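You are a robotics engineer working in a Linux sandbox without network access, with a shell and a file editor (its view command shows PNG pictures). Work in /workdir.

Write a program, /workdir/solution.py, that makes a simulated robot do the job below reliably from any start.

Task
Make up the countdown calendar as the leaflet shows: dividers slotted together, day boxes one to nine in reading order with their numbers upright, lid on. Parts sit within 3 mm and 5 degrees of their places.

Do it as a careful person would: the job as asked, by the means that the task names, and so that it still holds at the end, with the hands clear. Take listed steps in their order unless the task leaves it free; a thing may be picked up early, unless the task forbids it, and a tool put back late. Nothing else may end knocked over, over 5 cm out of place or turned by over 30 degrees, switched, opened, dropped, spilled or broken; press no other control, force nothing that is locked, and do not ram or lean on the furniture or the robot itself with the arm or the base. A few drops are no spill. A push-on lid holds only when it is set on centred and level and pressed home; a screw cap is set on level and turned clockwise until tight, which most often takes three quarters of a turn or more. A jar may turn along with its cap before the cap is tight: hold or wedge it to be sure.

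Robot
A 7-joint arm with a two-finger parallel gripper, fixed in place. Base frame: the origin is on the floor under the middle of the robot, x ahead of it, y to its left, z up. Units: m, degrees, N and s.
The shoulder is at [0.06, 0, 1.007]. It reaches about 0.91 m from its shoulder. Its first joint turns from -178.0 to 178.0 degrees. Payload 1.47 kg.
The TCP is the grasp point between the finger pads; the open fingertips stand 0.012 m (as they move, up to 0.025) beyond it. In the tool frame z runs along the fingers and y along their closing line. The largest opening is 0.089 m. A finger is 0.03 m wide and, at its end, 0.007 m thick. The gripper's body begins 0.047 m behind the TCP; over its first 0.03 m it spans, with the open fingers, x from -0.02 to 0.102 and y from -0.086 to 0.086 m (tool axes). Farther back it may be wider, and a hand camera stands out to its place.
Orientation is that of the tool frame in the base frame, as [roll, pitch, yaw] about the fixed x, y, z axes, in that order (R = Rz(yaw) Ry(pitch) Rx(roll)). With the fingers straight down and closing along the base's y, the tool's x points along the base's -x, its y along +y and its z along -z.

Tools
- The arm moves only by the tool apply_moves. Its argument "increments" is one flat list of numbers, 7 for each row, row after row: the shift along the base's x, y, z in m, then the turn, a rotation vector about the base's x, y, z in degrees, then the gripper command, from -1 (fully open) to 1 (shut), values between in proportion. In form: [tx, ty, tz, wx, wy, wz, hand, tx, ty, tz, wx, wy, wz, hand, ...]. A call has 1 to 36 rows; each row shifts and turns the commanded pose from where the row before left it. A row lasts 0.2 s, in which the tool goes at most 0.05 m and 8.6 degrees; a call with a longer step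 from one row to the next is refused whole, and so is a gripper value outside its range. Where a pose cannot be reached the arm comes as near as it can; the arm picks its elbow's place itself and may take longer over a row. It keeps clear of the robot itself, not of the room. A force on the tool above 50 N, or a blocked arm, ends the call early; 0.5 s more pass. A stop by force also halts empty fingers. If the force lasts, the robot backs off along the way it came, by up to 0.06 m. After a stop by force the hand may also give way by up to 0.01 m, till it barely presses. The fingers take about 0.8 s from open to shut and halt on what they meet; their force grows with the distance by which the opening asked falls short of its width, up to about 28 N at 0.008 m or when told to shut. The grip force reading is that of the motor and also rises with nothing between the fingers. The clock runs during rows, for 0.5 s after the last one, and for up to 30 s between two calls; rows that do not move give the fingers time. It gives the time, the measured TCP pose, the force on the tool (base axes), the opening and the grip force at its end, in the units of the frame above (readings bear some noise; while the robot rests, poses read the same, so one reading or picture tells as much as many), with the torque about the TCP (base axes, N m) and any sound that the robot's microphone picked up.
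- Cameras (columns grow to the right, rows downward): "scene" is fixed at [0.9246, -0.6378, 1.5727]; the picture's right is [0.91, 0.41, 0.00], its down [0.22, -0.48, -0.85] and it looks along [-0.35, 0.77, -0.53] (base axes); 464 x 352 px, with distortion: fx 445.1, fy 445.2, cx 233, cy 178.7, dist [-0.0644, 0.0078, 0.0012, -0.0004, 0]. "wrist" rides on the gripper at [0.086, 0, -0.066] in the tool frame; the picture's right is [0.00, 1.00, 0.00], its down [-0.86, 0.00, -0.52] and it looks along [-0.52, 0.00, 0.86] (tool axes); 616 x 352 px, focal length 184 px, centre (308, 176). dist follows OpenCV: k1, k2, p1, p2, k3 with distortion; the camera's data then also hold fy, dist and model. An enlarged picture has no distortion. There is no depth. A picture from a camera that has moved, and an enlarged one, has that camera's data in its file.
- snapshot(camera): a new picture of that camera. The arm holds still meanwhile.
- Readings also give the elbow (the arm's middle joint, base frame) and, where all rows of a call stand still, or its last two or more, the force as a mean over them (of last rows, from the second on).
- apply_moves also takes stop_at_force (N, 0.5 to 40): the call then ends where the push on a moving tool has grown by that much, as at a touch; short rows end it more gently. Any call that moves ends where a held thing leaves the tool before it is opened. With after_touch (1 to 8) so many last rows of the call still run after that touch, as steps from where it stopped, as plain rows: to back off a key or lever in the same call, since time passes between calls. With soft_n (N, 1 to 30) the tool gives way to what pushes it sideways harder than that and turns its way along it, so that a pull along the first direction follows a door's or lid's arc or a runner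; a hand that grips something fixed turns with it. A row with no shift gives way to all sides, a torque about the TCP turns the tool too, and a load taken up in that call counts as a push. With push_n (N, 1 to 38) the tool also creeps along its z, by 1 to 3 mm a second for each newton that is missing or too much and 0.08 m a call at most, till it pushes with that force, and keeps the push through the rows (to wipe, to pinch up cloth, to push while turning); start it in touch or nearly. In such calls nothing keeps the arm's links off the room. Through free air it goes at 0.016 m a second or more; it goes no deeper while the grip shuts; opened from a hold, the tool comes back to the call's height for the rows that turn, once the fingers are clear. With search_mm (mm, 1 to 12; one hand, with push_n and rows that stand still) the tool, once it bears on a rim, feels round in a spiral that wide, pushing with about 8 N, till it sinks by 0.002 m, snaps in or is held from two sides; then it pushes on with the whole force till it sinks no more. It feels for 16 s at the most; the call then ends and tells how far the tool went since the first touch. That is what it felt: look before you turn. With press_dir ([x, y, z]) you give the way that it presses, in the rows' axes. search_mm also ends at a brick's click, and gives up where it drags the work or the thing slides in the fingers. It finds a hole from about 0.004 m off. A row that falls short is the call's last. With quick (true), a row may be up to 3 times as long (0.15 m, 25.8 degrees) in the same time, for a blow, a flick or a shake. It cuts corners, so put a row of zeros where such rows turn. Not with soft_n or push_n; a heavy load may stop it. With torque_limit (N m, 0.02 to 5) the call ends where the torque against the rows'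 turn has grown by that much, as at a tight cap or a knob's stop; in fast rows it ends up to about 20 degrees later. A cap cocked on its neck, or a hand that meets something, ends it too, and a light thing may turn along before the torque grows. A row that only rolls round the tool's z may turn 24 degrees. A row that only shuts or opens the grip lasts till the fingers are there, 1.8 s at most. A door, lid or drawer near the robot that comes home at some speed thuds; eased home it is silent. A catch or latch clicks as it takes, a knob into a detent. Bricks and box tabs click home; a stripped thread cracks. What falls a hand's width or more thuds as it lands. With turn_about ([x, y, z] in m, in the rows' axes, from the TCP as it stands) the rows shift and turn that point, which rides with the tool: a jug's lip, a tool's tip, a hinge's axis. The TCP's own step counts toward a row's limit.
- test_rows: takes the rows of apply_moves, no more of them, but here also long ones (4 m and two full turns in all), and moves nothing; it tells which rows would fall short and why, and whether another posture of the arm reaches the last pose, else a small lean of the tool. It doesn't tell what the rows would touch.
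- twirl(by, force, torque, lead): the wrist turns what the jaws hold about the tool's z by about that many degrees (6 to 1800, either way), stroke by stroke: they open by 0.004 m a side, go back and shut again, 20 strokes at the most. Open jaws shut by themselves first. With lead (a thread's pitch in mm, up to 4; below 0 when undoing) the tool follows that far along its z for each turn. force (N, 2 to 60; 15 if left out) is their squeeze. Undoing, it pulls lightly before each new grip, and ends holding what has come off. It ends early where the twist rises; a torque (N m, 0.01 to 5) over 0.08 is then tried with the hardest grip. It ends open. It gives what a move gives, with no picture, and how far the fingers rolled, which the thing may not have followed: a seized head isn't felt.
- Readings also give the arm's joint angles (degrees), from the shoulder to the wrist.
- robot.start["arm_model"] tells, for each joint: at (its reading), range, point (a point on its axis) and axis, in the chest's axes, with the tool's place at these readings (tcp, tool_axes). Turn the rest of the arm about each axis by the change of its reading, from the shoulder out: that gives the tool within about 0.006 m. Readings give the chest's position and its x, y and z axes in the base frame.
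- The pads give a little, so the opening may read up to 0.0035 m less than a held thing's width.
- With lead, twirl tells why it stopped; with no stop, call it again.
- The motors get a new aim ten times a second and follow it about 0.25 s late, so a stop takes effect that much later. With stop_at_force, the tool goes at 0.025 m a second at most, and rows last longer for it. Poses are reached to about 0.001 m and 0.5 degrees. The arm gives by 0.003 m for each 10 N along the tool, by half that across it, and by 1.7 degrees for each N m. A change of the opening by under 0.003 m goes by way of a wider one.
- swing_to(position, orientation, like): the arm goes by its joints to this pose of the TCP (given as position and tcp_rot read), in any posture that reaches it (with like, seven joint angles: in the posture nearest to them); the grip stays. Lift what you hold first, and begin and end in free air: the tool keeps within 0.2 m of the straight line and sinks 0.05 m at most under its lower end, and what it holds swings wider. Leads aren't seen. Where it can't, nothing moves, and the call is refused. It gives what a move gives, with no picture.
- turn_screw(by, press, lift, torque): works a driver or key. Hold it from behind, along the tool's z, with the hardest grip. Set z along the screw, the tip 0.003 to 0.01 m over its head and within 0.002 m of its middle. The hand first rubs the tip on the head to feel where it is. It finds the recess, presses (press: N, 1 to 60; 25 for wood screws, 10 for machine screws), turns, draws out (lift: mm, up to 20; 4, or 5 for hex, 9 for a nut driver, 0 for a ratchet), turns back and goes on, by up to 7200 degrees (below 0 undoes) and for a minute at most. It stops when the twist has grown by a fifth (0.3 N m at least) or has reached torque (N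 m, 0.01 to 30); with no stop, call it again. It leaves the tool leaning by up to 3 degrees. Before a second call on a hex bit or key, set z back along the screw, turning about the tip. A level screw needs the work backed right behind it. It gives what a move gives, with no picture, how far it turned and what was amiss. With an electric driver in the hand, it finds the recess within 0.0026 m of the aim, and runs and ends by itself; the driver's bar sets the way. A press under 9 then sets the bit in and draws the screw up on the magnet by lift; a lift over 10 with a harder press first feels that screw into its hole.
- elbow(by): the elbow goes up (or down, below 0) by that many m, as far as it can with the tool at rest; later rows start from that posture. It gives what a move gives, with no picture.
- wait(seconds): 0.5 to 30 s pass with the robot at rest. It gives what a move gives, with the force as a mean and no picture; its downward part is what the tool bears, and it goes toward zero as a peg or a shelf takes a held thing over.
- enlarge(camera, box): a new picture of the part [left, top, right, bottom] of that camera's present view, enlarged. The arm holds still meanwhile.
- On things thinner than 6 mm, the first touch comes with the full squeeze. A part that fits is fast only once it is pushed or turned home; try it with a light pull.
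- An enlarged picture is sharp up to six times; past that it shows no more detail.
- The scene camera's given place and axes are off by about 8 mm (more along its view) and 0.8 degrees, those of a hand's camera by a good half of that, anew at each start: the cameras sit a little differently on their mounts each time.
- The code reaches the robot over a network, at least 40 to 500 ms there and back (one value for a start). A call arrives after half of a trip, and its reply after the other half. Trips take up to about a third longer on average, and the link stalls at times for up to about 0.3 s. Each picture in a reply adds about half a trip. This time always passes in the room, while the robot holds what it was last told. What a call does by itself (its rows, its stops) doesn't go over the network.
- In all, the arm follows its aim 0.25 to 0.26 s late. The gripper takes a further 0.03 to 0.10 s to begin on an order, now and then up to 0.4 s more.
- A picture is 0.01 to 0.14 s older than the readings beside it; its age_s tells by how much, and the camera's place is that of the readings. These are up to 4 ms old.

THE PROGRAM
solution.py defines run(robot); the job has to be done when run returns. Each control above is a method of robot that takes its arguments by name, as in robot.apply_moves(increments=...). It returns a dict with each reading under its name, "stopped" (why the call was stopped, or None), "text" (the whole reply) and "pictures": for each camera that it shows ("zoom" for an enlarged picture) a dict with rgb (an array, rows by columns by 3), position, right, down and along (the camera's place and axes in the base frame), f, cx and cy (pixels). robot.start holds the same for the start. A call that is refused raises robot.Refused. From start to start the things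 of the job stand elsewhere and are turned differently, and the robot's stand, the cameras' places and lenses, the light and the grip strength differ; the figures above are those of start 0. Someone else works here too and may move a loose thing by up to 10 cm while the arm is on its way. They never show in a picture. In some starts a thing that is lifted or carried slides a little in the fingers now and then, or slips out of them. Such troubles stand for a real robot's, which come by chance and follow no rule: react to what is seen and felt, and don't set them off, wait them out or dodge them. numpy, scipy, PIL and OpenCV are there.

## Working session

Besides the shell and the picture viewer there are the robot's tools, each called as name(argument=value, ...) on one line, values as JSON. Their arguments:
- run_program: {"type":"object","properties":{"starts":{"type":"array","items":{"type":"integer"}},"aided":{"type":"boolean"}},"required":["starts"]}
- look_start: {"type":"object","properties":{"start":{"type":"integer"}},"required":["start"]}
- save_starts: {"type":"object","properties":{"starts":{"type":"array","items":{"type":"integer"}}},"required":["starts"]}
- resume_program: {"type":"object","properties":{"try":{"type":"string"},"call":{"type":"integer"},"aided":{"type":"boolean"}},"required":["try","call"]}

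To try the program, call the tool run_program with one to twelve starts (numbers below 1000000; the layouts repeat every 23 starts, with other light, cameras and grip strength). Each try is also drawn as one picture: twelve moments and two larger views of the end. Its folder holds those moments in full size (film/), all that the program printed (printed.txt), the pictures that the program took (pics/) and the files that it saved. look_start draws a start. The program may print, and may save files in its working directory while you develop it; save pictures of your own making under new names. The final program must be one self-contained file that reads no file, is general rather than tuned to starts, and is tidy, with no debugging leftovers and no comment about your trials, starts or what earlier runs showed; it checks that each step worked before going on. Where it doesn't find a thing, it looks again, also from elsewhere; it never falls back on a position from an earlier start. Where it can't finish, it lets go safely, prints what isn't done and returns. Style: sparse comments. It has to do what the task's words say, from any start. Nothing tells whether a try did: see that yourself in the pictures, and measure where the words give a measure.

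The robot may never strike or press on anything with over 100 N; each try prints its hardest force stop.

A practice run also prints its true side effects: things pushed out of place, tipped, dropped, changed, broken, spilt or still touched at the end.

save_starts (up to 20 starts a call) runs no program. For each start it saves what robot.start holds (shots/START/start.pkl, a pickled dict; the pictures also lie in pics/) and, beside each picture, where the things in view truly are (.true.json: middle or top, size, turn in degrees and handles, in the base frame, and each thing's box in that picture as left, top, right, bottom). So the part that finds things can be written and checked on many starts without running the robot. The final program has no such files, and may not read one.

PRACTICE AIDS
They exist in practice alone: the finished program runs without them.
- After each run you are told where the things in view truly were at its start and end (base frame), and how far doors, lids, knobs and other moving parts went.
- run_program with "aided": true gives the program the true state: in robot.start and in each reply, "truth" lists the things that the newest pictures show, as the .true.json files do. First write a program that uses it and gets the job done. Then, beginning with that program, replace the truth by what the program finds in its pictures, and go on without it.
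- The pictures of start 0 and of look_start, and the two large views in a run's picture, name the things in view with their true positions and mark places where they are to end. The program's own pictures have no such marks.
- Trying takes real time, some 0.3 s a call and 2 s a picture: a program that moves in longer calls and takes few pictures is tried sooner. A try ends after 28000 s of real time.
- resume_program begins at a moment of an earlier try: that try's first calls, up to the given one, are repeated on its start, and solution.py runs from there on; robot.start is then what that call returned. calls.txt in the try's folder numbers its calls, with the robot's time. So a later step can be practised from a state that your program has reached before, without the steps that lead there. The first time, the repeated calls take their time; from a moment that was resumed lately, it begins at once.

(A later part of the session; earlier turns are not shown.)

```bash
cd /workdir && wc -l src/*.py dev/*.py && cat dev/x_tumble.py && cat dev/harness.py && cat src/00_core.py src/10_arm.py
```

```text
   127 src/00_core.py
   235 src/10_arm.py
   174 src/20_edges.py
   127 src/30_case.py
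   186 src/40_box.py
   120 src/50_card.py
    96 src/55_lid.py
   328 src/60_parts.py
   447 src/70_job.py
    42 dev/ba.py
    19 dev/collect1.py
    44 dev/collect2.py
   101 dev/exp1.py
    12 dev/fine.py
    24 dev/geo.py
   111 dev/harness.py
    29 dev/lib.py
    14 dev/mont.py
    25 dev/stats.py
    27 dev/t_box.py
    33 dev/t_case.py
    15 dev/t_lid.py
    30 dev/t_plan.py
    18 dev/t_rack.py
    21 dev/t_rack2.py
    13 dev/t_slides.py
    36 dev/x_tumble.py
  2454 total


def run(robot):
    global _OUT
    _OUT=open('log.txt','w'); robot=_Spy(robot)
    try:
        job=Job(robot); job.prepare(); arm=job.arm
        rng=np.random.default_rng(int(abs(robot.start['position'][0])*1e4))
        for k,n in enumerate(rng.permutation(9)[:4]+1):
            box=DayBox(job,int(n)); _PART[0]=box.name
            try:
                _log('== drop',box.name)
                job.pick(box)
                if k%2==0:
                    spot=next(job.free_spots(0.03)); h=heading(arm.outward(spot))-180+rng.uniform(-100,100)
                    g=pinch(spot+0.13*UP,h,hand_angles(job.held.inv())[1]@[0,0,0]+rng.uniform(58,70),0.013)
                    job.travel(g)
                else:
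                    edge=job.case([rng.choice([-1,1])*rng.uniform(0.09,0.10),rng.uniform(-0.05,0.05),0.055])
                    job.travel(hand_pose(edge+0.027*UP,heading(arm.outward(edge))-180+rng.uniform(-90,90)))
                job.held=None; arm.move(grip=grip_for(0.04),rest=6)
                box.near=flat(arm.pose.p)+(job.board.p[2]+0.032)*UP
                for _ in range(5):
                    try:
                        if job.held is None:
                            pose=box.locate()
                            if not box.tumbled: _log('RIGHTED' if _ else 'upright'); break
                            _l=box.locate; box.locate=lambda: pose
                            try: job.pick(box)
                            finally: del box.locate
                        job.put_aside()
                    except Setback as e: _log('setback',e)
                else: _log('XX not righted')
            except Setback as e: _log('setback',e)
    except Exception: _log(traceback.format_exc()); raise
    finally: pickle.dump(_DATA,open('views.pkl','wb'))


import pickle,time,traceback
_DATA=[];_OUT=None;_CTX=['start'];_JOB=[None];_TRUTH=[None]
def _f(x):
    if isinstance(x,Pose): return 'P(%.1f %.1f %.1f y%.1f t%.1f)'%(*x.p*1e3,x.yaw if x.R[2,2]>0 else hand_angles(x)[0],min(x.tilt,180-x.tilt))
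    if isinstance(x,np.ndarray): return '['+' '.join('%.1f'%v for v in x.ravel()[:8]*1e3)+']'
    if isinstance(x,(float,np.floating)): return '%.3g'%x
    if isinstance(x,(tuple,list)): return '('+' '.join(_f(v) for v in x)+')'
    if isinstance(x,View): return 'V%d'%getattr(x,'n',-1)
    if isinstance(x,Part): return x.name
    return str(x)
def _log(*a): print(*[_f(x) for x in a],file=_OUT,flush=True)
def _near(p,name):
    T=[t for t in (_TRUTH[0] or []) if t['name'].split()[-1]==name]
    if not T: return None
    return min(T,key=lambda t:np.linalg.norm(np.array(t['centre'])-p))
def _vs(part,pose):
    if pose is None or not _TRUTH[0]: return ''
    name,dz,per={'Divider':('divider',-.017,180),'DayBox':('box',-.0098,360),'Lid':('lid',.0095,90)}[type(part).__name__]
    c=pose([0,0,dz]); t=_near(c,name)
    return 'no truth' if t is None else 'ERR %s yaw %.1f tilt %.1f/%s'%(_f(c-np.array(t['centre'])),wrap(pose.yaw-t['yaw'],per),pose.tilt,t['tilt'])
def _wrap(cls,name,show=None):
    f=getattr(cls,name)
    def g(self,*a,**k):
        _CTX.append(name); t0=time.process_time()
        try: r=f(self,*a,**k)
        except Exception as e:
            if not getattr(e,'seen',0): _log(' '*len(_CTX)+name,'RAISED',repr(e)[:200]); e.seen=1
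            raise
        finally: _CTX.pop()
        if show:
            s=show(self,r,*a)
            if s is not None: _log(' '*len(_CTX)+name,*s,*(['cpu%.0f'%(time.process_time()-t0)] if time.process_time()-t0>8 else []))
        return r
    setattr(cls,name,g)
class _Spy:
    def __init__(s,r): s._r=r; s.start=r.start; s.n=0; s.Refused=r.Refused
    def __getattr__(s,n):
        f=getattr(s._r,n)
        def g(**k):
            r=f(**k); s.n+=1
            if r.get('truth') is not None and n in('snapshot','enlarge'): _TRUTH[0]=r['truth']
            st=r.get('stopped')
            if st and 'changed by as much' not in st: _log('   !!',s.n,st[:200],'open',r.get('opening'))
            for line in r['text'].split('\n'):
                if any(w in line for w in('sound','heard','click','thud','crack')): _log('   ~~',s.n,line[:150])
            return r
        return g
_look=Arm.look
def _look2(self,*a,**k):
    v=_look(self,*a,**k); v.n=len(_DATA); j=_JOB[0]
    ok,buf=cv2.imencode('.png',v.rgb.astype(np.uint8))
    _DATA.append(dict(tag='/'.join(_CTX[1:]),png=buf,f=v.f[0],cx=v.centre[0]+.5,cy=v.centre[1]+.5,position=v.told.p,right=v.told.R[:,0],down=v.told.R[:,1],along=v.told.R[:,2],cam=(v.cam.p,v.cam.R),truth=_TRUTH[0],tool=(v.tool.p,v.tool.R),opening=v.opening,
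        info=dict(call=self.robot.n,part=_PART[0],white=j.white,case=j.case and (j.case.p,j.case.R),board=j.board and (j.board.p,j.board.R),held=j.held and (j.held.p,j.held.R))))
    return v
Arm.look=_look2
_PART=[None];_GO_ON=True
_inst=Job.install
def _inst2(self,part,*a):
    _PART[0]=part.name; _log('==',part.name,'call',self.robot.n,'view',len(_DATA),'t',self.arm.reading['clock'])
    r=_inst(self,part,*a)
    if not r: _log('XX FAILED',part.name)
    return r
Job.install=_inst2
_SUP=[]
_fp=fit_pose
def fit_pose(*a,**k):
    r=_fp(*a,**k); _SUP.append(r[1]); return r
def _sup(n): return 'sup '+' '.join('%.2f'%s for s in _SUP[-n:])+' V%d'%(len(_DATA)-1)
_ls=label_share
def label_share(*a):
    r=_ls(*a); _log('  label',r); return r
_wrap(Job,'calibrate',lambda s,r:(s.case,'mount',s.arm.mount.p,'white',s.white,'board',s.board))
_wrap(Job,'find_label',lambda s,r:(s.case,))
_wrap(Job,'find_case',lambda s,r:(s.case,))
_wrap(Job,'look_over',lambda s,r:('V%d'%(len(_DATA)-1),))
_wrap(Job,'find_rack',lambda s,r,e:r)
_wrap(Job,'choose_grasp',lambda s,r,part,pose:(r.cost,r.tool,r.width*1e3,'tumbled' if part.tumbled else ''))
_wrap(Job,'pick',lambda s,r,part:(s.held.inv(),'open',s.arm.opening*1e3))
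_wrap(Job,'sight')
_wrap(Job,'put_aside',lambda s,r:('done',))
_wrap(Part,'caught_side',lambda s,r,*a:(r/1e3,))
_wrap(Job,'lower',lambda s,r,goal,*a:None if r is None or s.held is None else ('bears: part',s.case.inv()@s.arm.pose@s.held,'F',r/1e3))
_wrap(Job,'lies_flush',lambda s,r,top,*a:(r,'%.1f'%((s.arm.aim.p[2]-0.02-fingertip(0)-top.p[2])*1e3)))
_wrap(Job,'unwind',lambda s,r,*a:('UNWOUND',s.arm.reading['joint angles']))
_wrap(Part,'thread',lambda s,r,seat:('in' if r is None else 'CAUGHT','off seat',(s.job.case@seat).inv()@s.arm.pose@s.job.held))
_wrap(Lid,'insert',lambda s,r,seat:('in' if r else 'CAUGHT','off seat',(s.job.case@seat).inv()@s.arm.pose@s.job.held))
_wrap(DayBox,'in_hand',lambda s,r,held,*a:(None,_sup(1)) if r is None else ('change',r.p-held.p,rotvec(r.R@held.R.T)/1e3,_vs(s,s.arm.pose@r),_sup(2)))
_mv=Arm.move
def _mv2(self,*a,**k):
    r=_mv(self,*a,**k)
    if self.stopped==self.FELL_SHORT: _log('   !! short',self.robot.n,'/'.join(_CTX[1:]),self.pose,a[0] if a else None,self.reading['joint angles'])
    return r
Arm.move=_mv2
for _c in (Divider,DayBox,Lid):
    _wrap(_c,'locate',lambda s,r:(r,_vs(s,r),_sup(1)))
    _wrap(_c,'confirm',lambda s,r,p:(r,_vs(s,r),_sup(2)))
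    _wrap(_c,'seated',lambda s,r,seat:(r,_vs(s,seat),_sup(1)))
_init=Job.__init__
def _init2(self,robot): _JOB[0]=self; _init(self,robot)
Job.__init__=_init2
_run=run
def run(robot):
    global _OUT
    _OUT=open('log.txt','w'); t0=time.time()
    try: _run(_Spy(robot))
    except Exception: _log(traceback.format_exc()); raise
    finally:
        _log('END calls',_JOB[0].robot.n,'views',len(_DATA),'cpu',time.process_time())
        pickle.dump(_DATA,open('views.pkl','wb'))
"""Countdown calendar: slot the dividers into the case, fill it with the day boxes, put the lid on."""
from collections import namedtuple

import cv2
import numpy as np
from scipy.spatial.transform import Rotation

UP = np.array([0.0, 0.0, 1.0])
DOWN = np.diag([-1.0, 1.0, -1.0])


class Trouble(Exception):
    pass


def unit(v):
    v = np.asarray(v, float)
    return v / np.maximum(np.linalg.norm(v, axis=-1, keepdims=True), 1e-12)


def turn(rotvec):
    return Rotation.from_rotvec(rotvec, degrees=True).as_matrix()


def rotvec(R):
    return Rotation.from_matrix(R).as_rotvec(degrees=True)


def rz(angle):
    return turn([0, 0, angle])


def wrap(angle, period=360.0):
    return (angle + period / 2) % period - period / 2


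def heading(v):
    return np.degrees(np.arctan2(v[1], v[0]))


def flat(v):
    return np.array([v[0], v[1], 0.0])


def lean_of(axis):
    """The rotation vector that takes the vertical to this axis."""
    side = np.cross(UP, axis)
    return unit(side) * np.degrees(np.arctan2(np.linalg.norm(side), axis[2]))


class Pose:
    def __init__(self, p=(0, 0, 0), R=np.eye(3)):
        self.p, self.R = np.array(p, float), np.array(R, float)

    def __call__(self, points):
        return np.asarray(points, float) @ self.R.T + self.p

    def __matmul__(self, other):
        return Pose(self(other.p), self.R @ other.R)

    def inv(self):
        return Pose(-self.R.T @ self.p, self.R.T)

    def moved(self, shift=(0, 0, 0), spin=(0, 0, 0)):
        return Pose(self.p + shift, turn(spin) @ self.R)

    def raised(self, height):
        return Pose(self.p + height * UP, self.R)

    @property
    def tilt(self):
        return np.degrees(np.arccos(np.clip(self.R[2, 2], -1, 1)))

    @property
    def yaw(self):
        return heading((turn(-lean_of(self.R[:, 2])) @ self.R)[:, 0])


def hand_pose(p, yaw, lean=(0, 0, 0)):
    """Fingers down, the camera looking along yaw, then the whole hand leant over."""
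    return Pose(p, turn(lean) @ rz(yaw) @ DOWN)


def hand_angles(pose):
    lean = lean_of(-pose.R[:, 2])
    return heading((turn(-lean) @ pose.R @ DOWN)[:, 0]), lean


class View:
    """A picture and the pose of the camera that took it."""

    def __init__(self, picture, tool=None):
        self.rgb = np.asarray(picture["rgb"]).astype(np.float32)
        self.size = np.array(self.rgb.shape[1::-1])
        self.f = np.array([picture["f"], picture.get("fy", picture["f"])])
        self.centre = np.array([picture["cx"], picture["cy"]]) - 0.5
        self.dist = picture.get("dist")
        axes = np.column_stack([picture[k] for k in ("right", "down", "along")])
        self.told = Pose(picture["position"], Rotation.from_matrix(axes).as_matrix())
        self.cam, self.tool = self.told, tool

    def project(self, points):
        q = (np.asarray(points, float) - self.cam.p) @ self.cam.R
        xy = q[..., :2] / np.maximum(q[..., 2:], 1e-4)
        if self.dist is not None:
            r2 = np.minimum((xy ** 2).sum(-1, keepdims=True), 1.5)
            xy = xy * (1 + self.dist[0] * r2 + self.dist[1] * r2 ** 2)
        return xy * self.f + self.centre

    def inside(self, uv, margin=2):
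        return ((uv >= margin) & (uv <= self.size - 1 - margin)).all(-1)

    def sample(self, uv, image=None):
        image = self.rgb if image is None else image
        maps = np.clip(uv, -9, 9999).astype(np.float32).reshape(-1, 2)
        n = len(maps)
        maps = np.vstack([maps, np.zeros((-n % 512 + 512, 2), np.float32)]).reshape(-1, 512, 2)
        out = cv2.remap(image, maps, None, cv2.INTER_LINEAR, borderMode=cv2.BORDER_REPLICATE)
        return out.reshape(-1, *image.shape[2:])[:n].reshape(*uv.shape[:-1], *image.shape[2:])

    def pixel_size(self, point):
        return float((point - self.cam.p) @ self.cam.R[:, 2] / self.f[0])

    def on_plane(self, uv, z):
        uv = np.asarray(uv, float)
        rays = np.concatenate([(uv - self.centre) / self.f, np.ones((*uv.shape[:-1], 1))], -1) @ self.cam.R.T
        return self.cam.p + rays * ((z - self.cam.p[2]) / rays[..., 2:])


FULL_OPENING = 0.089
SHUT = 1.0


def grip_for(opening):
    return float(np.clip(1 - 2 * opening / FULL_OPENING, -1, 1))


def fingertip(opening):
    """How far the fingertips stand beyond the TCP."""
    return 0.0255 - 0.0135 * (opening / FULL_OPENING) ** 2.2


def hand_blocks(opening):
    """One half of the gripper as blocks in the tool frame: fingertip, finger, linkage and body."""
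    half, tip = opening / 2, fingertip(opening)
    return np.array([((-0.015, half, tip - 0.034), (0.015, half + 0.007, tip)),
                     ((-0.015, half, tip - 0.060), (0.015, half + 0.014, tip - 0.018)),
                     ((-0.017, 0.0, -0.08), (0.017, half + 0.028, tip - 0.041)),
                     ((-0.023, 0.0, -0.15), (0.023, 0.088, -0.041))])


def hand_points(opening):
    """Points all over the gripper and its camera, in the tool frame."""
    housings = [((0.0, 0.0, -0.10), (0.104, 0.05, -0.047)), ((-0.055, 0.0, -0.25), (0.055, 0.055, -0.085))]
    points = []
    for (low, high), n in zip([*hand_blocks(opening), *housings], (5, 4, 4, 4, 4, 3)):
        points.append(np.stack(np.meshgrid(*np.linspace(low, high, n).T), -1).reshape(-1, 3))
    points = np.vstack(points)
    return np.vstack([points, points * [1, -1, 1]])


HAND = hand_points(0.02)


def hidden_by_hand(view, points):
    """Which of these points the fingers or the gripper's body may hide."""
    eye = view.tool.inv()(view.cam.p)
    rays = view.tool.inv()(points) - eye
    rays = np.where(np.abs(rays) < 1e-9, 1e-9, rays)
    hidden = np.zeros(len(rays), bool)
    for block in hand_blocks(view.opening) + np.outer([-1, 1], [0.002, 0.0013, 0.001]):
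        for side in (1, -1):
            t = (block * [1, side, 1] - eye)[:, None] / rays
            enter, leave = t.min(0).max(1), t.max(0).min(1)
            hidden |= (enter < leave) & (enter < 1) & (leave > 0)
    return hidden


def step(a, b):
    """The shift and the turn from one pose to another."""
    return np.r_[b.p - a.p, rotvec(b.R @ a.R.T)]


def pairs(items):
    return zip(items, items[1:])


class Arm:
    """Keeps the commanded pose and turns pose goals into rows."""
    UPPER_ARM, FOREARM, FOREARM_SKEW, WRIST_BACK, WRIST_SIDE = 0.2977, 0.3511, 0.2225, 0.247, 0.076
    STRETCH, ROLL_LIMIT = 0.641, 158.0
    FELL_SHORT = "the arm fell short"

    def __init__(self, robot):
        self.robot = robot
        model = robot.start["arm_model"]
        self.shoulder = np.array(robot.start["chest position"]) + model["point"][1]
        self.take(robot.start)
        self.aim = self.pose
        self.grip = grip_for(self.opening)
        told = View(robot.start["pictures"]["wrist"]).told
        self.told_mount = self.pose.inv() @ told
        self.mount = self.told_mount
        self.wide = robot.start["pictures"]["wrist"]
        self.trespass = lambda pose: 0.0

    def take(self, reading):
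        self.reading = reading
        self.pose = Pose(reading["position"], Rotation.from_euler("xyz", reading["tcp_rot"], degrees=True).as_matrix())
        self.opening = reading["opening"]
        self.stopped = reading["stopped"]
        return reading

    def posture(self, pose):
        """With the elbow up: the distance from shoulder to wrist, the wrist's bend and the last joint's angle."""
        z = pose.R[:, 2]
        flange = pose.p - self.WRIST_BACK * z - self.shoulder
        forearm = unit(flat(flange)) - 0.5 * UP
        for _ in range(4):
            side = unit(forearm - (forearm @ z) * z)
            wrist = flange - self.WRIST_SIDE * side
            stretch = np.linalg.norm(wrist)
            cosine = (self.FOREARM ** 2 + stretch ** 2 - self.UPPER_ARM ** 2) / (2 * self.FOREARM * stretch)
            pitch = np.arcsin(wrist[2] / stretch) - np.arccos(min(cosine, 1)) - self.FOREARM_SKEW
            forearm = unit(flat(wrist)) * np.cos(pitch) + UP * np.sin(pitch)
        return stretch, np.degrees(np.arccos(forearm @ z)), -heading(pose.R.T @ side)

    def roll(self, pose):
        return self.posture(pose)[2]

    @property
    def present_roll(self):
        joint = self.reading["joint angles"][6]
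        return joint + wrap(self.roll(self.aim) - joint)

    def reaches(self, pose, roll_limit=ROLL_LIMIT):
        stretch, bend, roll = self.posture(pose)
        return 0.21 <= stretch <= self.STRETCH and bend >= 22 and abs(roll) <= roll_limit

    def outward(self, point):
        return unit(flat(point - self.shoulder))

    def viewpoint(self, points, eyes, lowest):
        """A pose within reach that shows all the points from one of the eyes, each given with its cost."""
        middle = points.mean(0)
        out, now = self.outward(middle), self.present_roll
        options = []
        for roll in range(-150, 151, 30):
            for lean in (-15, 0, 12, 24, 36, 48):
                R = hand_pose(middle, heading(out) - 180 - roll, -lean * np.cross(UP, out)).R
                for cost, eye in eyes:
                    askew = np.degrees(np.arccos(unit(middle - eye) @ R @ unit([-0.25, 0, 1])))
                    cost = cost + 0.4 * askew + 0.3 * abs(lean) + 0.04 * abs(roll - now)
                    options.append((cost, Pose(eye - R @ self.mount.p, R)))
        frame = View(self.wide)
        frame.opening = self.opening
        for _, pose in sorted(options, key=lambda option: option[0]):
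            frame.tool, frame.cam = pose, pose @ self.mount
            if pose.p[2] >= lowest and self.reaches(pose) and frame.inside(frame.project(points), 4).all():
                if not hidden_by_hand(frame, points).any() and not self.trespass(pose):
                    return pose
        return None

    def path_to(self, goal, speed, spin):
        """Poses from the aim to the goal, bowed to stay within reach and turning the way that the last joint allows."""
        (yaw, lean), (last_yaw, last_lean) = hand_angles(self.aim), hand_angles(goal)
        start, end = self.aim.p - self.shoulder, goal.p - self.shoulder
        swing = wrap(heading(end) - heading(start))
        rough = swing - (self.roll(goal) - self.present_roll) if abs(self.roll(goal)) < self.ROLL_LIMIT + 10 else 0
        change = rough + wrap(last_yaw - yaw - rough)
        # A lean that is the same at both ends turns with the hand, so that what it holds stays level.
        carry = change if np.linalg.norm(rz(change) @ lean - last_lean) < 6 else swing

        def poses(steps, bulge):
            path = []
            for t in np.arange(steps + 1) / steps:
                p = start + t * (end - start) + bulge * np.sin(np.pi * t) * unit(unit(flat(start)) + unit(flat(end)))
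                ahead = wrap(heading(p) - heading(start) - t * swing)
                path.append(hand_pose(self.shoulder + p, yaw + t * change + ahead,
                                      rz(t * carry + ahead) @ (lean + t * (rz(-carry) @ last_lean - lean))))
            return path

        def faults(bulge):
            return sum(100 * self.trespass(pose) + (not self.reaches(pose, 180)) for pose in poses(12, bulge))

        far = np.linalg.norm(flat(end - start)) > 0.05 or abs(change) > 20
        bulge = min((0, -0.03, 0.03, -0.06, 0.06, -0.1, 0.1, -0.15, 0.15, 0.22, 0.3), key=faults) if far else 0
        longest = np.linalg.norm([step(a, b).reshape(2, 3) for a, b in pairs(poses(12, bulge))], axis=2).max(0)
        rows = 12 * max(longest / [speed, spin])
        return poses(max(int(np.ceil(rows)), 1), bulge)

    def move(self, goal=None, speed=0.045, spin=8.0, grip=None, rest=0, **options):
        """Returns False if the move was stopped or fell short."""
        if grip is not None:
            self.grip = grip
        poses = [self.aim] if goal is None else self.path_to(goal, speed, spin)
        poses += [poses[-1]] * rest
        rows = [[*step(a, b), self.grip] for a, b in pairs(poses)]
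        for i in range(0, len(rows), 36):
            self.take(self.robot.apply_moves(increments=np.ravel(rows[i:i + 36]).tolist(), **options))
            self.aim = poses[min(i + 36, len(rows))]
            if not self.stopped and not self.is_at(self.aim, 0.012, 4):
                self.stopped = self.FELL_SHORT
            if self.stopped:
                self.aim = self.pose
                return False
        return True

    def is_at(self, goal, distance, angle):
        error = step(self.pose, goal)
        return np.linalg.norm(error[:3]) < distance and np.linalg.norm(error[3:]) < angle

    def swing(self, goal):
        """Goes to the goal by the joints, and arrives with the elbow up."""
        like = [heading(goal.p - self.shoulder), 0, 0, 105, 0, 75, self.roll(goal)]
        angles = Rotation.from_matrix(goal.R).as_euler("xyz", degrees=True)
        self.take(self.robot.swing_to(position=goal.p.tolist(), orientation=angles.tolist(), like=list(map(float, like))))
        self.aim = self.pose

    def raise_elbow(self):
        wrist = self.pose.p - self.WRIST_BACK * self.pose.R[:, 2]
        if abs((self.reading["elbow"] - self.shoulder) @ np.cross(UP, self.outward(wrist))) > 0.07:
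            self.take(self.robot.elbow(by=0.3))

    def settle(self, goal, tolerance=0.0007, **options):
        """Goes to the goal, then takes out what the readings show to be left."""
        arrived = self.move(goal, rest=1, **options)
        for _ in range(2):
            error, askew = self.pose.p - goal.p, rotvec(self.pose.R @ goal.R.T)
            if not arrived or (np.abs(error).max() < tolerance and np.abs(askew).max() < 0.35):
                break
            self.aim = goal.moved(0.75 * error, 0.75 * askew)
            arrived = self.move(goal, rest=1, **options)
        return arrived

    def torque(self):
        return np.mean([self.take(self.robot.wait(seconds=0.5))["ft_torque"] for _ in range(3)], 0)

    def set_grip(self, grip):
        self.move(grip=grip, rest=1)

    def view(self, picture):
        view = View(picture)
        view.tool = Pose(self.pose.p, view.told.R @ self.told_mount.R.T)
        view.cam = view.tool @ self.mount
        view.opening = self.opening
        return view

    def look(self, points=None, margin=6):
        """A picture of the hand camera, enlarged round the points if there are any."""
        if points is not None:
            frame = View(self.wide)
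            frame.cam = self.pose @ self.mount
            uv = frame.project(points)
            low, high = np.clip(uv.min(0) - margin, 0, frame.size), np.clip(uv.max(0) + margin, 0, frame.size)
            scale = max(((high - low) / frame.size).max(), 1 / 6)
            if scale < 0.85:
                half = frame.size * scale / 2
                middle = np.clip((low + high) / 2, half, frame.size - half)
                box = [int(round(x)) for x in (*(middle - half), *(middle + half))]
                return self.view(self.robot.enlarge(camera="wrist", box=box)["pictures"]["zoom"])
        return self.view(self.robot.snapshot(camera="wrist")["pictures"]["wrist"])
```

```bash
cd /workdir && cat src/60_parts.py
```

```text
class Setback(Exception):
    """A step went wrong in a way that a new look and a new try can mend."""


# The tool's pose in the part's frame, and the width between the pads.
Grasp = namedtuple("Grasp", "cost tool width")


def pinch(point, yaw, lean, width):
    """The tool with its fingertips' middle at the point, leaning about the closing line with the camera's side up."""
    R = rz(yaw) @ DOWN @ turn([0, lean, 0])
    return Pose(point - fingertip(width) * R[:, 2], R)


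def knob_pinch(base, yaw, lean, width):
    """A grasp of a knob that keeps the fingertips' lower corner just clear of its base."""
    aside = rz(yaw) @ [-0.006 * np.clip(lean / 25, -1, 1), 0, 0.015 * abs(np.sin(np.radians(lean)))]
    return pinch(base + aside, yaw, lean, width)


class Part:
    """A thing to be put into the case.

    seats are its right poses in the case's frame. gates are the heights above the seat at which it enters a narrow
    place, each with the way to keep to there. play tells in which directions it can be caught at a gate, and by how
    much it is shifted then. centre is the point that the fingers close on, with room to spare before they do.
    A tumbled part has to be set down the right way up and found anew before it can go in."""
    centre = np.zeros(3)

    def __init__(self, job):
        self.job, self.arm = job, job.arm
        self.near, self.tumbled, self.done = None, False, False
        self.failed = []

    def gripped(self, held):
        """The pose in the tool's frame after the pads have centred and squared the part."""
        axis = held.R[:, 2]
        R = turn(np.degrees(np.cross(axis, unit(axis * [1, 0, 1])))) @ held.R
        return Pose(held(self.centre) * [1, 0, 1] - R @ self.centre, R)

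    def vantage(self, pose, grasp):
        """Where the hand takes a last look before it grasps."""
        return (pose @ grasp).raised(self.standoff)

    def in_hand(self, held):
        return held

    def thread(self, seat):
        """Lowers the part through its gates. Returns None if it got home, or else the force that stopped it."""
        job, arm = self.job, self.arm
        goal = job.case @ seat @ job.held.inv()
        legs = []
        for height, way in self.gates:
            lane = goal.moved(job.case.R @ way)
            legs += [(lane.raised(height + 0.003), 0.003, True), (lane.raised(max(height - 0.003, 0.002)), 0.0008, False)]
        legs += [(goal.raised(0.004), 0.0025, False), (goal.raised(-0.005), 0.001, False)]
        for pose, speed, exact in legs:
            if pose.p[2] > arm.aim.p[2] + 0.001 and not exact:
                continue
            push = job.lower(pose, speed, self.force)
            if push is not None:
                # The part may have slid down between the pads, so it can be home while the hand is still high.
                return None if arm.pose.p[2] < goal.p[2] + 0.011 else push
            if exact:
                arm.settle(pose)
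        return None

    def caught_side(self, seat, push):
        """The side or corner at which the part bears, in its own frame."""
        job, arm = self.job, self.arm
        depth = (arm.pose @ job.held)(self.shape)[:, 2].min() - arm.pose.p[2]
        torque = arm.torque() - np.cross(depth * UP, push)
        side = (job.case @ seat).inv()(arm.pose.p + np.cross(UP, torque) / push[2]) * (self.play > 0)
        return np.where(np.abs(side) > 0.45 * np.abs(side).max(), np.sign(side), 0)

    def insert(self, seat):
        for _ in range(3):
            push = self.thread(seat)
            if push is None:
                return True
            self.job.held = self.job.held @ Pose(self.play * self.caught_side(seat, push))
            self.job.go(self.arm.aim.raised(0.004), speed=0.002)
        return False

    def parking_places(self):
        """Lists of poses on the board; first those from which the part comes to stand upright."""
        def badness(R):
            tilt = Pose(R=R).tilt
            return tilt if tilt < 40 else 100 + abs(tilt - 90)

        spots = list(self.job.free_spots(np.linalg.norm(self.shape[0, :2])))
        for R in sorted((DOWN @ turn([0, lean, 0]) @ self.job.held.R for lean in range(-24, 49, 3)), key=badness):
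            body = self.shape @ R.T
            rest = Pose(-flat(body.mean(0)) - body[:, 2].min() * UP, R)
            for spot in spots:
                yield [Pose(spot, rz(a)) @ rest for a in range(0, 360, 20)]


class Divider(Part):
    width, room, standoff, hover, force = CARD_THICK, 0.014, 0.046, 0.012, 3.0
    shape = corners(CARD_HALF, CARD_THICK / 2, -CARD_HEIGHT, 0)
    gates = [(CASE_DEPTH, np.zeros(3))]
    play = np.array([0.0012, 0, 0])

    def __init__(self, job, kind, side):
        super().__init__(job)
        self.kind, self.paint, self.name = kind, card_paint(kind, job.white), f"{kind} divider"
        frame = Pose(R=rz(0 if kind == "brown" else 90))
        self.seats = [frame @ Pose([0, side * PITCH / 2, CARD_HEIGHT - CASE_DEPTH], rz(a)) for a in (0, 180)]
        self.blocks = [(self.seats[0].raised(-CARD_HEIGHT / 2), np.array([CARD_HALF, CARD_THICK / 2, CARD_HEIGHT / 2]))]
        self.home = None

    def locate(self):
        rack, kinds = self.job.find_rack({self.kind, "grey"})
        if self.kind not in kinds:
            raise Setback(f"no {self.name} stands in the rack")
        return rack @ Pose([0, RACK_SLOTS[kinds.index(self.kind)], 0])

    def grasps(self):
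        for yaw in (0, 180):
            for lean in (0, 5, 10, 15, 20, 25, 30, 35):
                for along in (0, -0.006, 0.006):
                    tool = pinch(np.array([along, 0, -0.020]), yaw, lean, self.width)
                    for roll in (0, -4, 4):
                        yield Grasp(lean + 1500 * abs(along) + 2 * abs(roll), Pose(R=turn([roll, 0, 0])) @ tool, self.width)

    def vantage(self, pose, grasp):
        """The camera stays over the divider, so that it doesn't see an end face."""
        tool = super().vantage(pose, grasp)
        along = pose.inv()((tool @ self.arm.mount).p)[0]
        return tool.moved((np.clip(along, -0.058, 0.058) - along) * pose.R[:, 0])

    def confirm(self, pose):
        view = self.arm.look(pose(self.shape), 20)
        pose, support = fit_card(view, pose, self.paint)
        ends = [card_end(view, pose, side, 0.0015, self.paint).weight[0] for side in (1, -1)]
        self.home = pose
        return pose if support > 0.5 and min(ends) > 0.5 else None

    def gripped(self, held):
        normal = held.R[:, 1] * np.sign(held.R[1, 1])
        return Pose(held.p * [1, 0, 1], turn(np.degrees(np.cross(normal, [0, 1, 0]))) @ held.R)

    def parking_places(self):
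        yield [self.home]

    def seated(self, seat):
        return self.job.lies_flush(seat, 5)


class DayBox(Part):
    width, room, standoff, hover, force = 2 * KNOB_RADIUS, 0.015, 0.040, 0.012, 2.5
    shape = corners(BOX_HALF, BOX_HALF, -BOX_HEIGHT, 0)
    centre = KNOB_AT + 0.006 * UP
    play = np.array([0.0008, 0.0008, 0])

    def __init__(self, job, number):
        super().__init__(job)
        self.paint, self.name = BoxPaint(number, job.white), f"day box {number}"
        cell = np.array([(number - 1) % 3 - 1, 1 - (number - 1) // 3, 0])
        self.seats = [Pose(PITCH * cell + (BOX_HEIGHT - CASE_DEPTH) * UP)]
        self.gates = [(CASE_DEPTH - LINER_DROP, -0.001 * cell)] * int(cell.any()) + [(CARD_HEIGHT, 0.0004 * cell)]
        self.blocks = [(self.seats[0].raised(-BOX_HEIGHT / 2), np.array([BOX_HALF, BOX_HALF, BOX_HEIGHT / 2])),
                       (self.seats[0] @ Pose(self.centre), np.array([KNOB_RADIUS, KNOB_RADIUS, KNOB_HEIGHT / 2]))]
        self.view = None

    def spot(self, views, count):
        plan = Plan(self.job.board @ Pose([0, 0.07, BOX_HEIGHT - 0.004]), 0.56, 0.28, 0.0025)
        return [point + 0.004 * UP for score, point in spot_box(views, self.paint, plan, count) if score > 0.12]

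    def places(self):
        yield from self.spot(self.job.overview, 2) if self.near is None else [self.near]
        yield from self.spot(self.job.look_over(), 5)

    def upright_box(self, view, near):
        pose, support = find_box(view, self.paint, near, 0.025)
        self.view, self.tumbled = view, False
        return pose if support > 0.55 and number_by_colour(view, pose, self.job.white) == self.paint.number else None

    def locate(self):
        job, around = self.job, corners(0.05, 0.05, -0.02, 0)
        for near in self.places():
            view = job.look_at(near + around, 0.18)
            if view is None:
                continue
            pose = self.upright_box(view, near)
            if pose is not None:
                return pose
            (score, near), = spot_box([view], self.paint, Plan(Pose(near), 0.09, 0.09, 0.002), 1)
            if score < 0.12:
                continue
            views = [job.look_at(near + around, 0.18, s * np.cross(UP, self.arm.outward(near))) for s in (1, -1)]
            if None in views:
                continue
            pose, support = find_tumbled_box(views, self.paint, near, job.white)
            if support > 0.5:
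                fits = (self.upright_box(view, pose.p) for view in views if pose.tilt < 25)
                upright = next((fit for fit in fits if fit is not None), None)
                if upright is not None:
                    return upright
                self.view, self.tumbled = views[0], True
                return pose
        raise Setback(f"{self.name} was not found")

    def grasps(self):
        for yaw in range(0, 360, 15):
            for lean in (0, 6, 12, 18, 24, 30, 36, 42, -10, -20):
                cost = 1.5 * abs(lean) + 0.1 * abs(wrap(yaw, 90))
                yield Grasp(cost, knob_pinch(KNOB_AT + 0.002 * UP, yaw, lean, self.width), self.width)
        if not self.tumbled:
            return
        for yaw in range(0, 360, 90):
            for lean in range(-170, 181, 10):
                # The hand can lean further with its camera on the upper side.
                cost = 70 + 0.1 * abs(lean) + max(abs(lean) - (80 if lean > 0 else 55), 0)
                tool = pinch(np.zeros(3), yaw, lean, 2 * BOX_HALF)
                yield Grasp(cost, tool.moved(BOX_MIDDLE - 0.005 * tool.R[:, 2]), 2 * BOX_HALF)
        for yaw in (0, 180):
            for lean in range(0, 360, 15):
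                tool = Pose(R=turn([90, 0, 0])) @ pinch(np.zeros(3), yaw, lean, BOX_HEIGHT)
                yield Grasp(170 + abs(wrap(lean, 90)), tool.moved(BOX_MIDDLE - 0.01 * tool.R[:, 2]), BOX_HEIGHT)

    def confirm(self, pose):
        view = self.arm.look(pose(self.shape), 20)
        alone, support = fit_box([view], pose, self.paint, (4, 4, 2, 2, 2, 4), knob=not self.tumbled)
        both, agreement = fit_box([view, self.view], alone, self.paint, reaches=(0.0015, 0.001, 0.0007), knob=not self.tumbled)
        return both if min(support, agreement) > 0.5 else None

    def in_hand(self, held):
        tool = self.arm.pose
        view = self.arm.look((tool @ held)(self.shape), 20)
        best = (None, 0.45)
        for slide, pitch, spin in [(0, 0, 0), (4, 0, 0), (0, 12, 0), (0, -12, 0), (0, 0, 12), (0, 0, -12)]:
            start = held.moved([0, 0, slide / 1000], [0, pitch, spin])
            pose, support = fit_box([view], tool @ self.gripped(start), self.paint, (2, 0.3, 2, 0.4, 4, 4), axes=tool.R)
            if support > best[1]:
                best = (tool.inv() @ pose, support)
            if support > 0.75:
                break
        return best[0]

    def seated(self, seat):
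        view = self.arm.look(seat(self.shape), 20)
        pose, support = fit_box([view], seat, self.paint, (2, 2, 1, 1, 1, 2), (0.002, 0.0012, 0.001),
                                hidden=lambda points: points[:, 2] < seat.p[2] - 0.003)
        if number_by_colour(view, pose, self.job.white) != self.paint.number:
            return False
        if support > 0.3 and np.linalg.norm(pose.p - seat.p) < 0.003:
            return True
        return self.job.lies_flush(seat @ Pose(KNOB_AT + KNOB_HEIGHT * UP), 4)


class Lid(Part):
    name = "lid"
    width, room, standoff, hover, force = 2 * LID_KNOB_RADIUS, 0.019, 0.065, 0.05, 2.5
    shape = corners(LID_HALF, LID_HALF, -LID_THICK, 0)
    centre = 0.014 * UP
    seats = [Pose((LID_THICK - LINER_DROP) * UP, rz(a)) for a in (0, 90, 180, 270)]
    blocks = []
    view = None

    def on_case(self, point):
        return np.abs(self.job.case.inv()(point)[:2]).max() < RIM_OUT

    def spot(self, views):
        job = self.job
        found = [spot_lid(view, job.board.raised(LID_THICK), 0.5, 0.26, job.white, job.case) for view in views]
        return [pose.p for score, pose in sorted(found, key=lambda f: -f[0]) if score > 0.15]

    def places(self):
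        if self.near is not None:
            yield self.near
        yield from self.spot(self.job.look_over())
        yield self.job.case.p

    def locate(self):
        job = self.job
        for near in self.places():
            near = flat(near) + (job.case if self.on_case(near) else job.board.raised(LID_THICK)).p[2] * UP
            self.view = job.look_at(near + corners(0.11, 0.11, 0, 0), 0.26)
            if self.view is None:
                continue
            score, pose = spot_lid(self.view, Pose(near), 0.04, 0.04, job.white)
            pose = self.measure([self.view], pose)
            if score > 0.2 and pose is not None:
                return pose
        raise Setback("the lid was not found")

    def measure(self, views, pose):
        pose, knob, edges = fit_lid(views, pose, self.job.white)
        if knob > 0.6 and edges > 0.4:
            return pose
        # The edges of a lid that lies askew on the case don't stand out from the rim.
        return Pose(pose.p, self.job.case.R) if knob > 0.6 and self.on_case(pose.p) else None

    def grasps(self):
        for yaw in range(45, 360, 90):
            for lean in (0, 6, 12, 18, 24, 30, 36):
                yield Grasp(1.5 * lean, knob_pinch(0.006 * UP, yaw, lean, self.width), self.width)

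    def confirm(self, pose):
        return self.measure([self.arm.look(), self.view], pose)

    def insert(self, seat):
        """Dips one corner into the case, slides it into the case's corner and lays the lid down."""
        job, arm = self.job, self.arm
        goal = job.case @ seat
        low = unit(flat((goal @ job.held.inv()).R[:, 1]))
        dip = 2.5 * np.cross(UP, low)
        start = goal.moved(-0.005 * low, dip).raised(LINER_DROP) @ job.held.inv()
        if job.lower(start.raised(0.014), 0.004, self.force) is not None:
            return False
        arm.settle(start.raised(0.014))
        if job.lower(start.raised(-0.004), 0.0008, self.force) is None:
            return False
        touch = arm.pose.p[2] - start.p[2]
        arm.settle(start.raised(touch + 0.0013), 0.0005)
        for shift in (0.0084, -0.0012):
            job.go(arm.aim.moved(shift * low), speed=0.001, rest=1)
        level = goal.moved(0.0022 * low).raised(touch) @ job.held.inv()
        if job.lower(level.raised(0.003), 0.0005, self.force) is None:
            job.lower(level.raised(-0.004), 0.0008, self.force)
        return arm.pose.p[2] < level.p[2] + 0.002

    def seated(self, seat):
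        return self.job.lies_flush(seat.raised(LID_KNOB_HEIGHT), 12)
```

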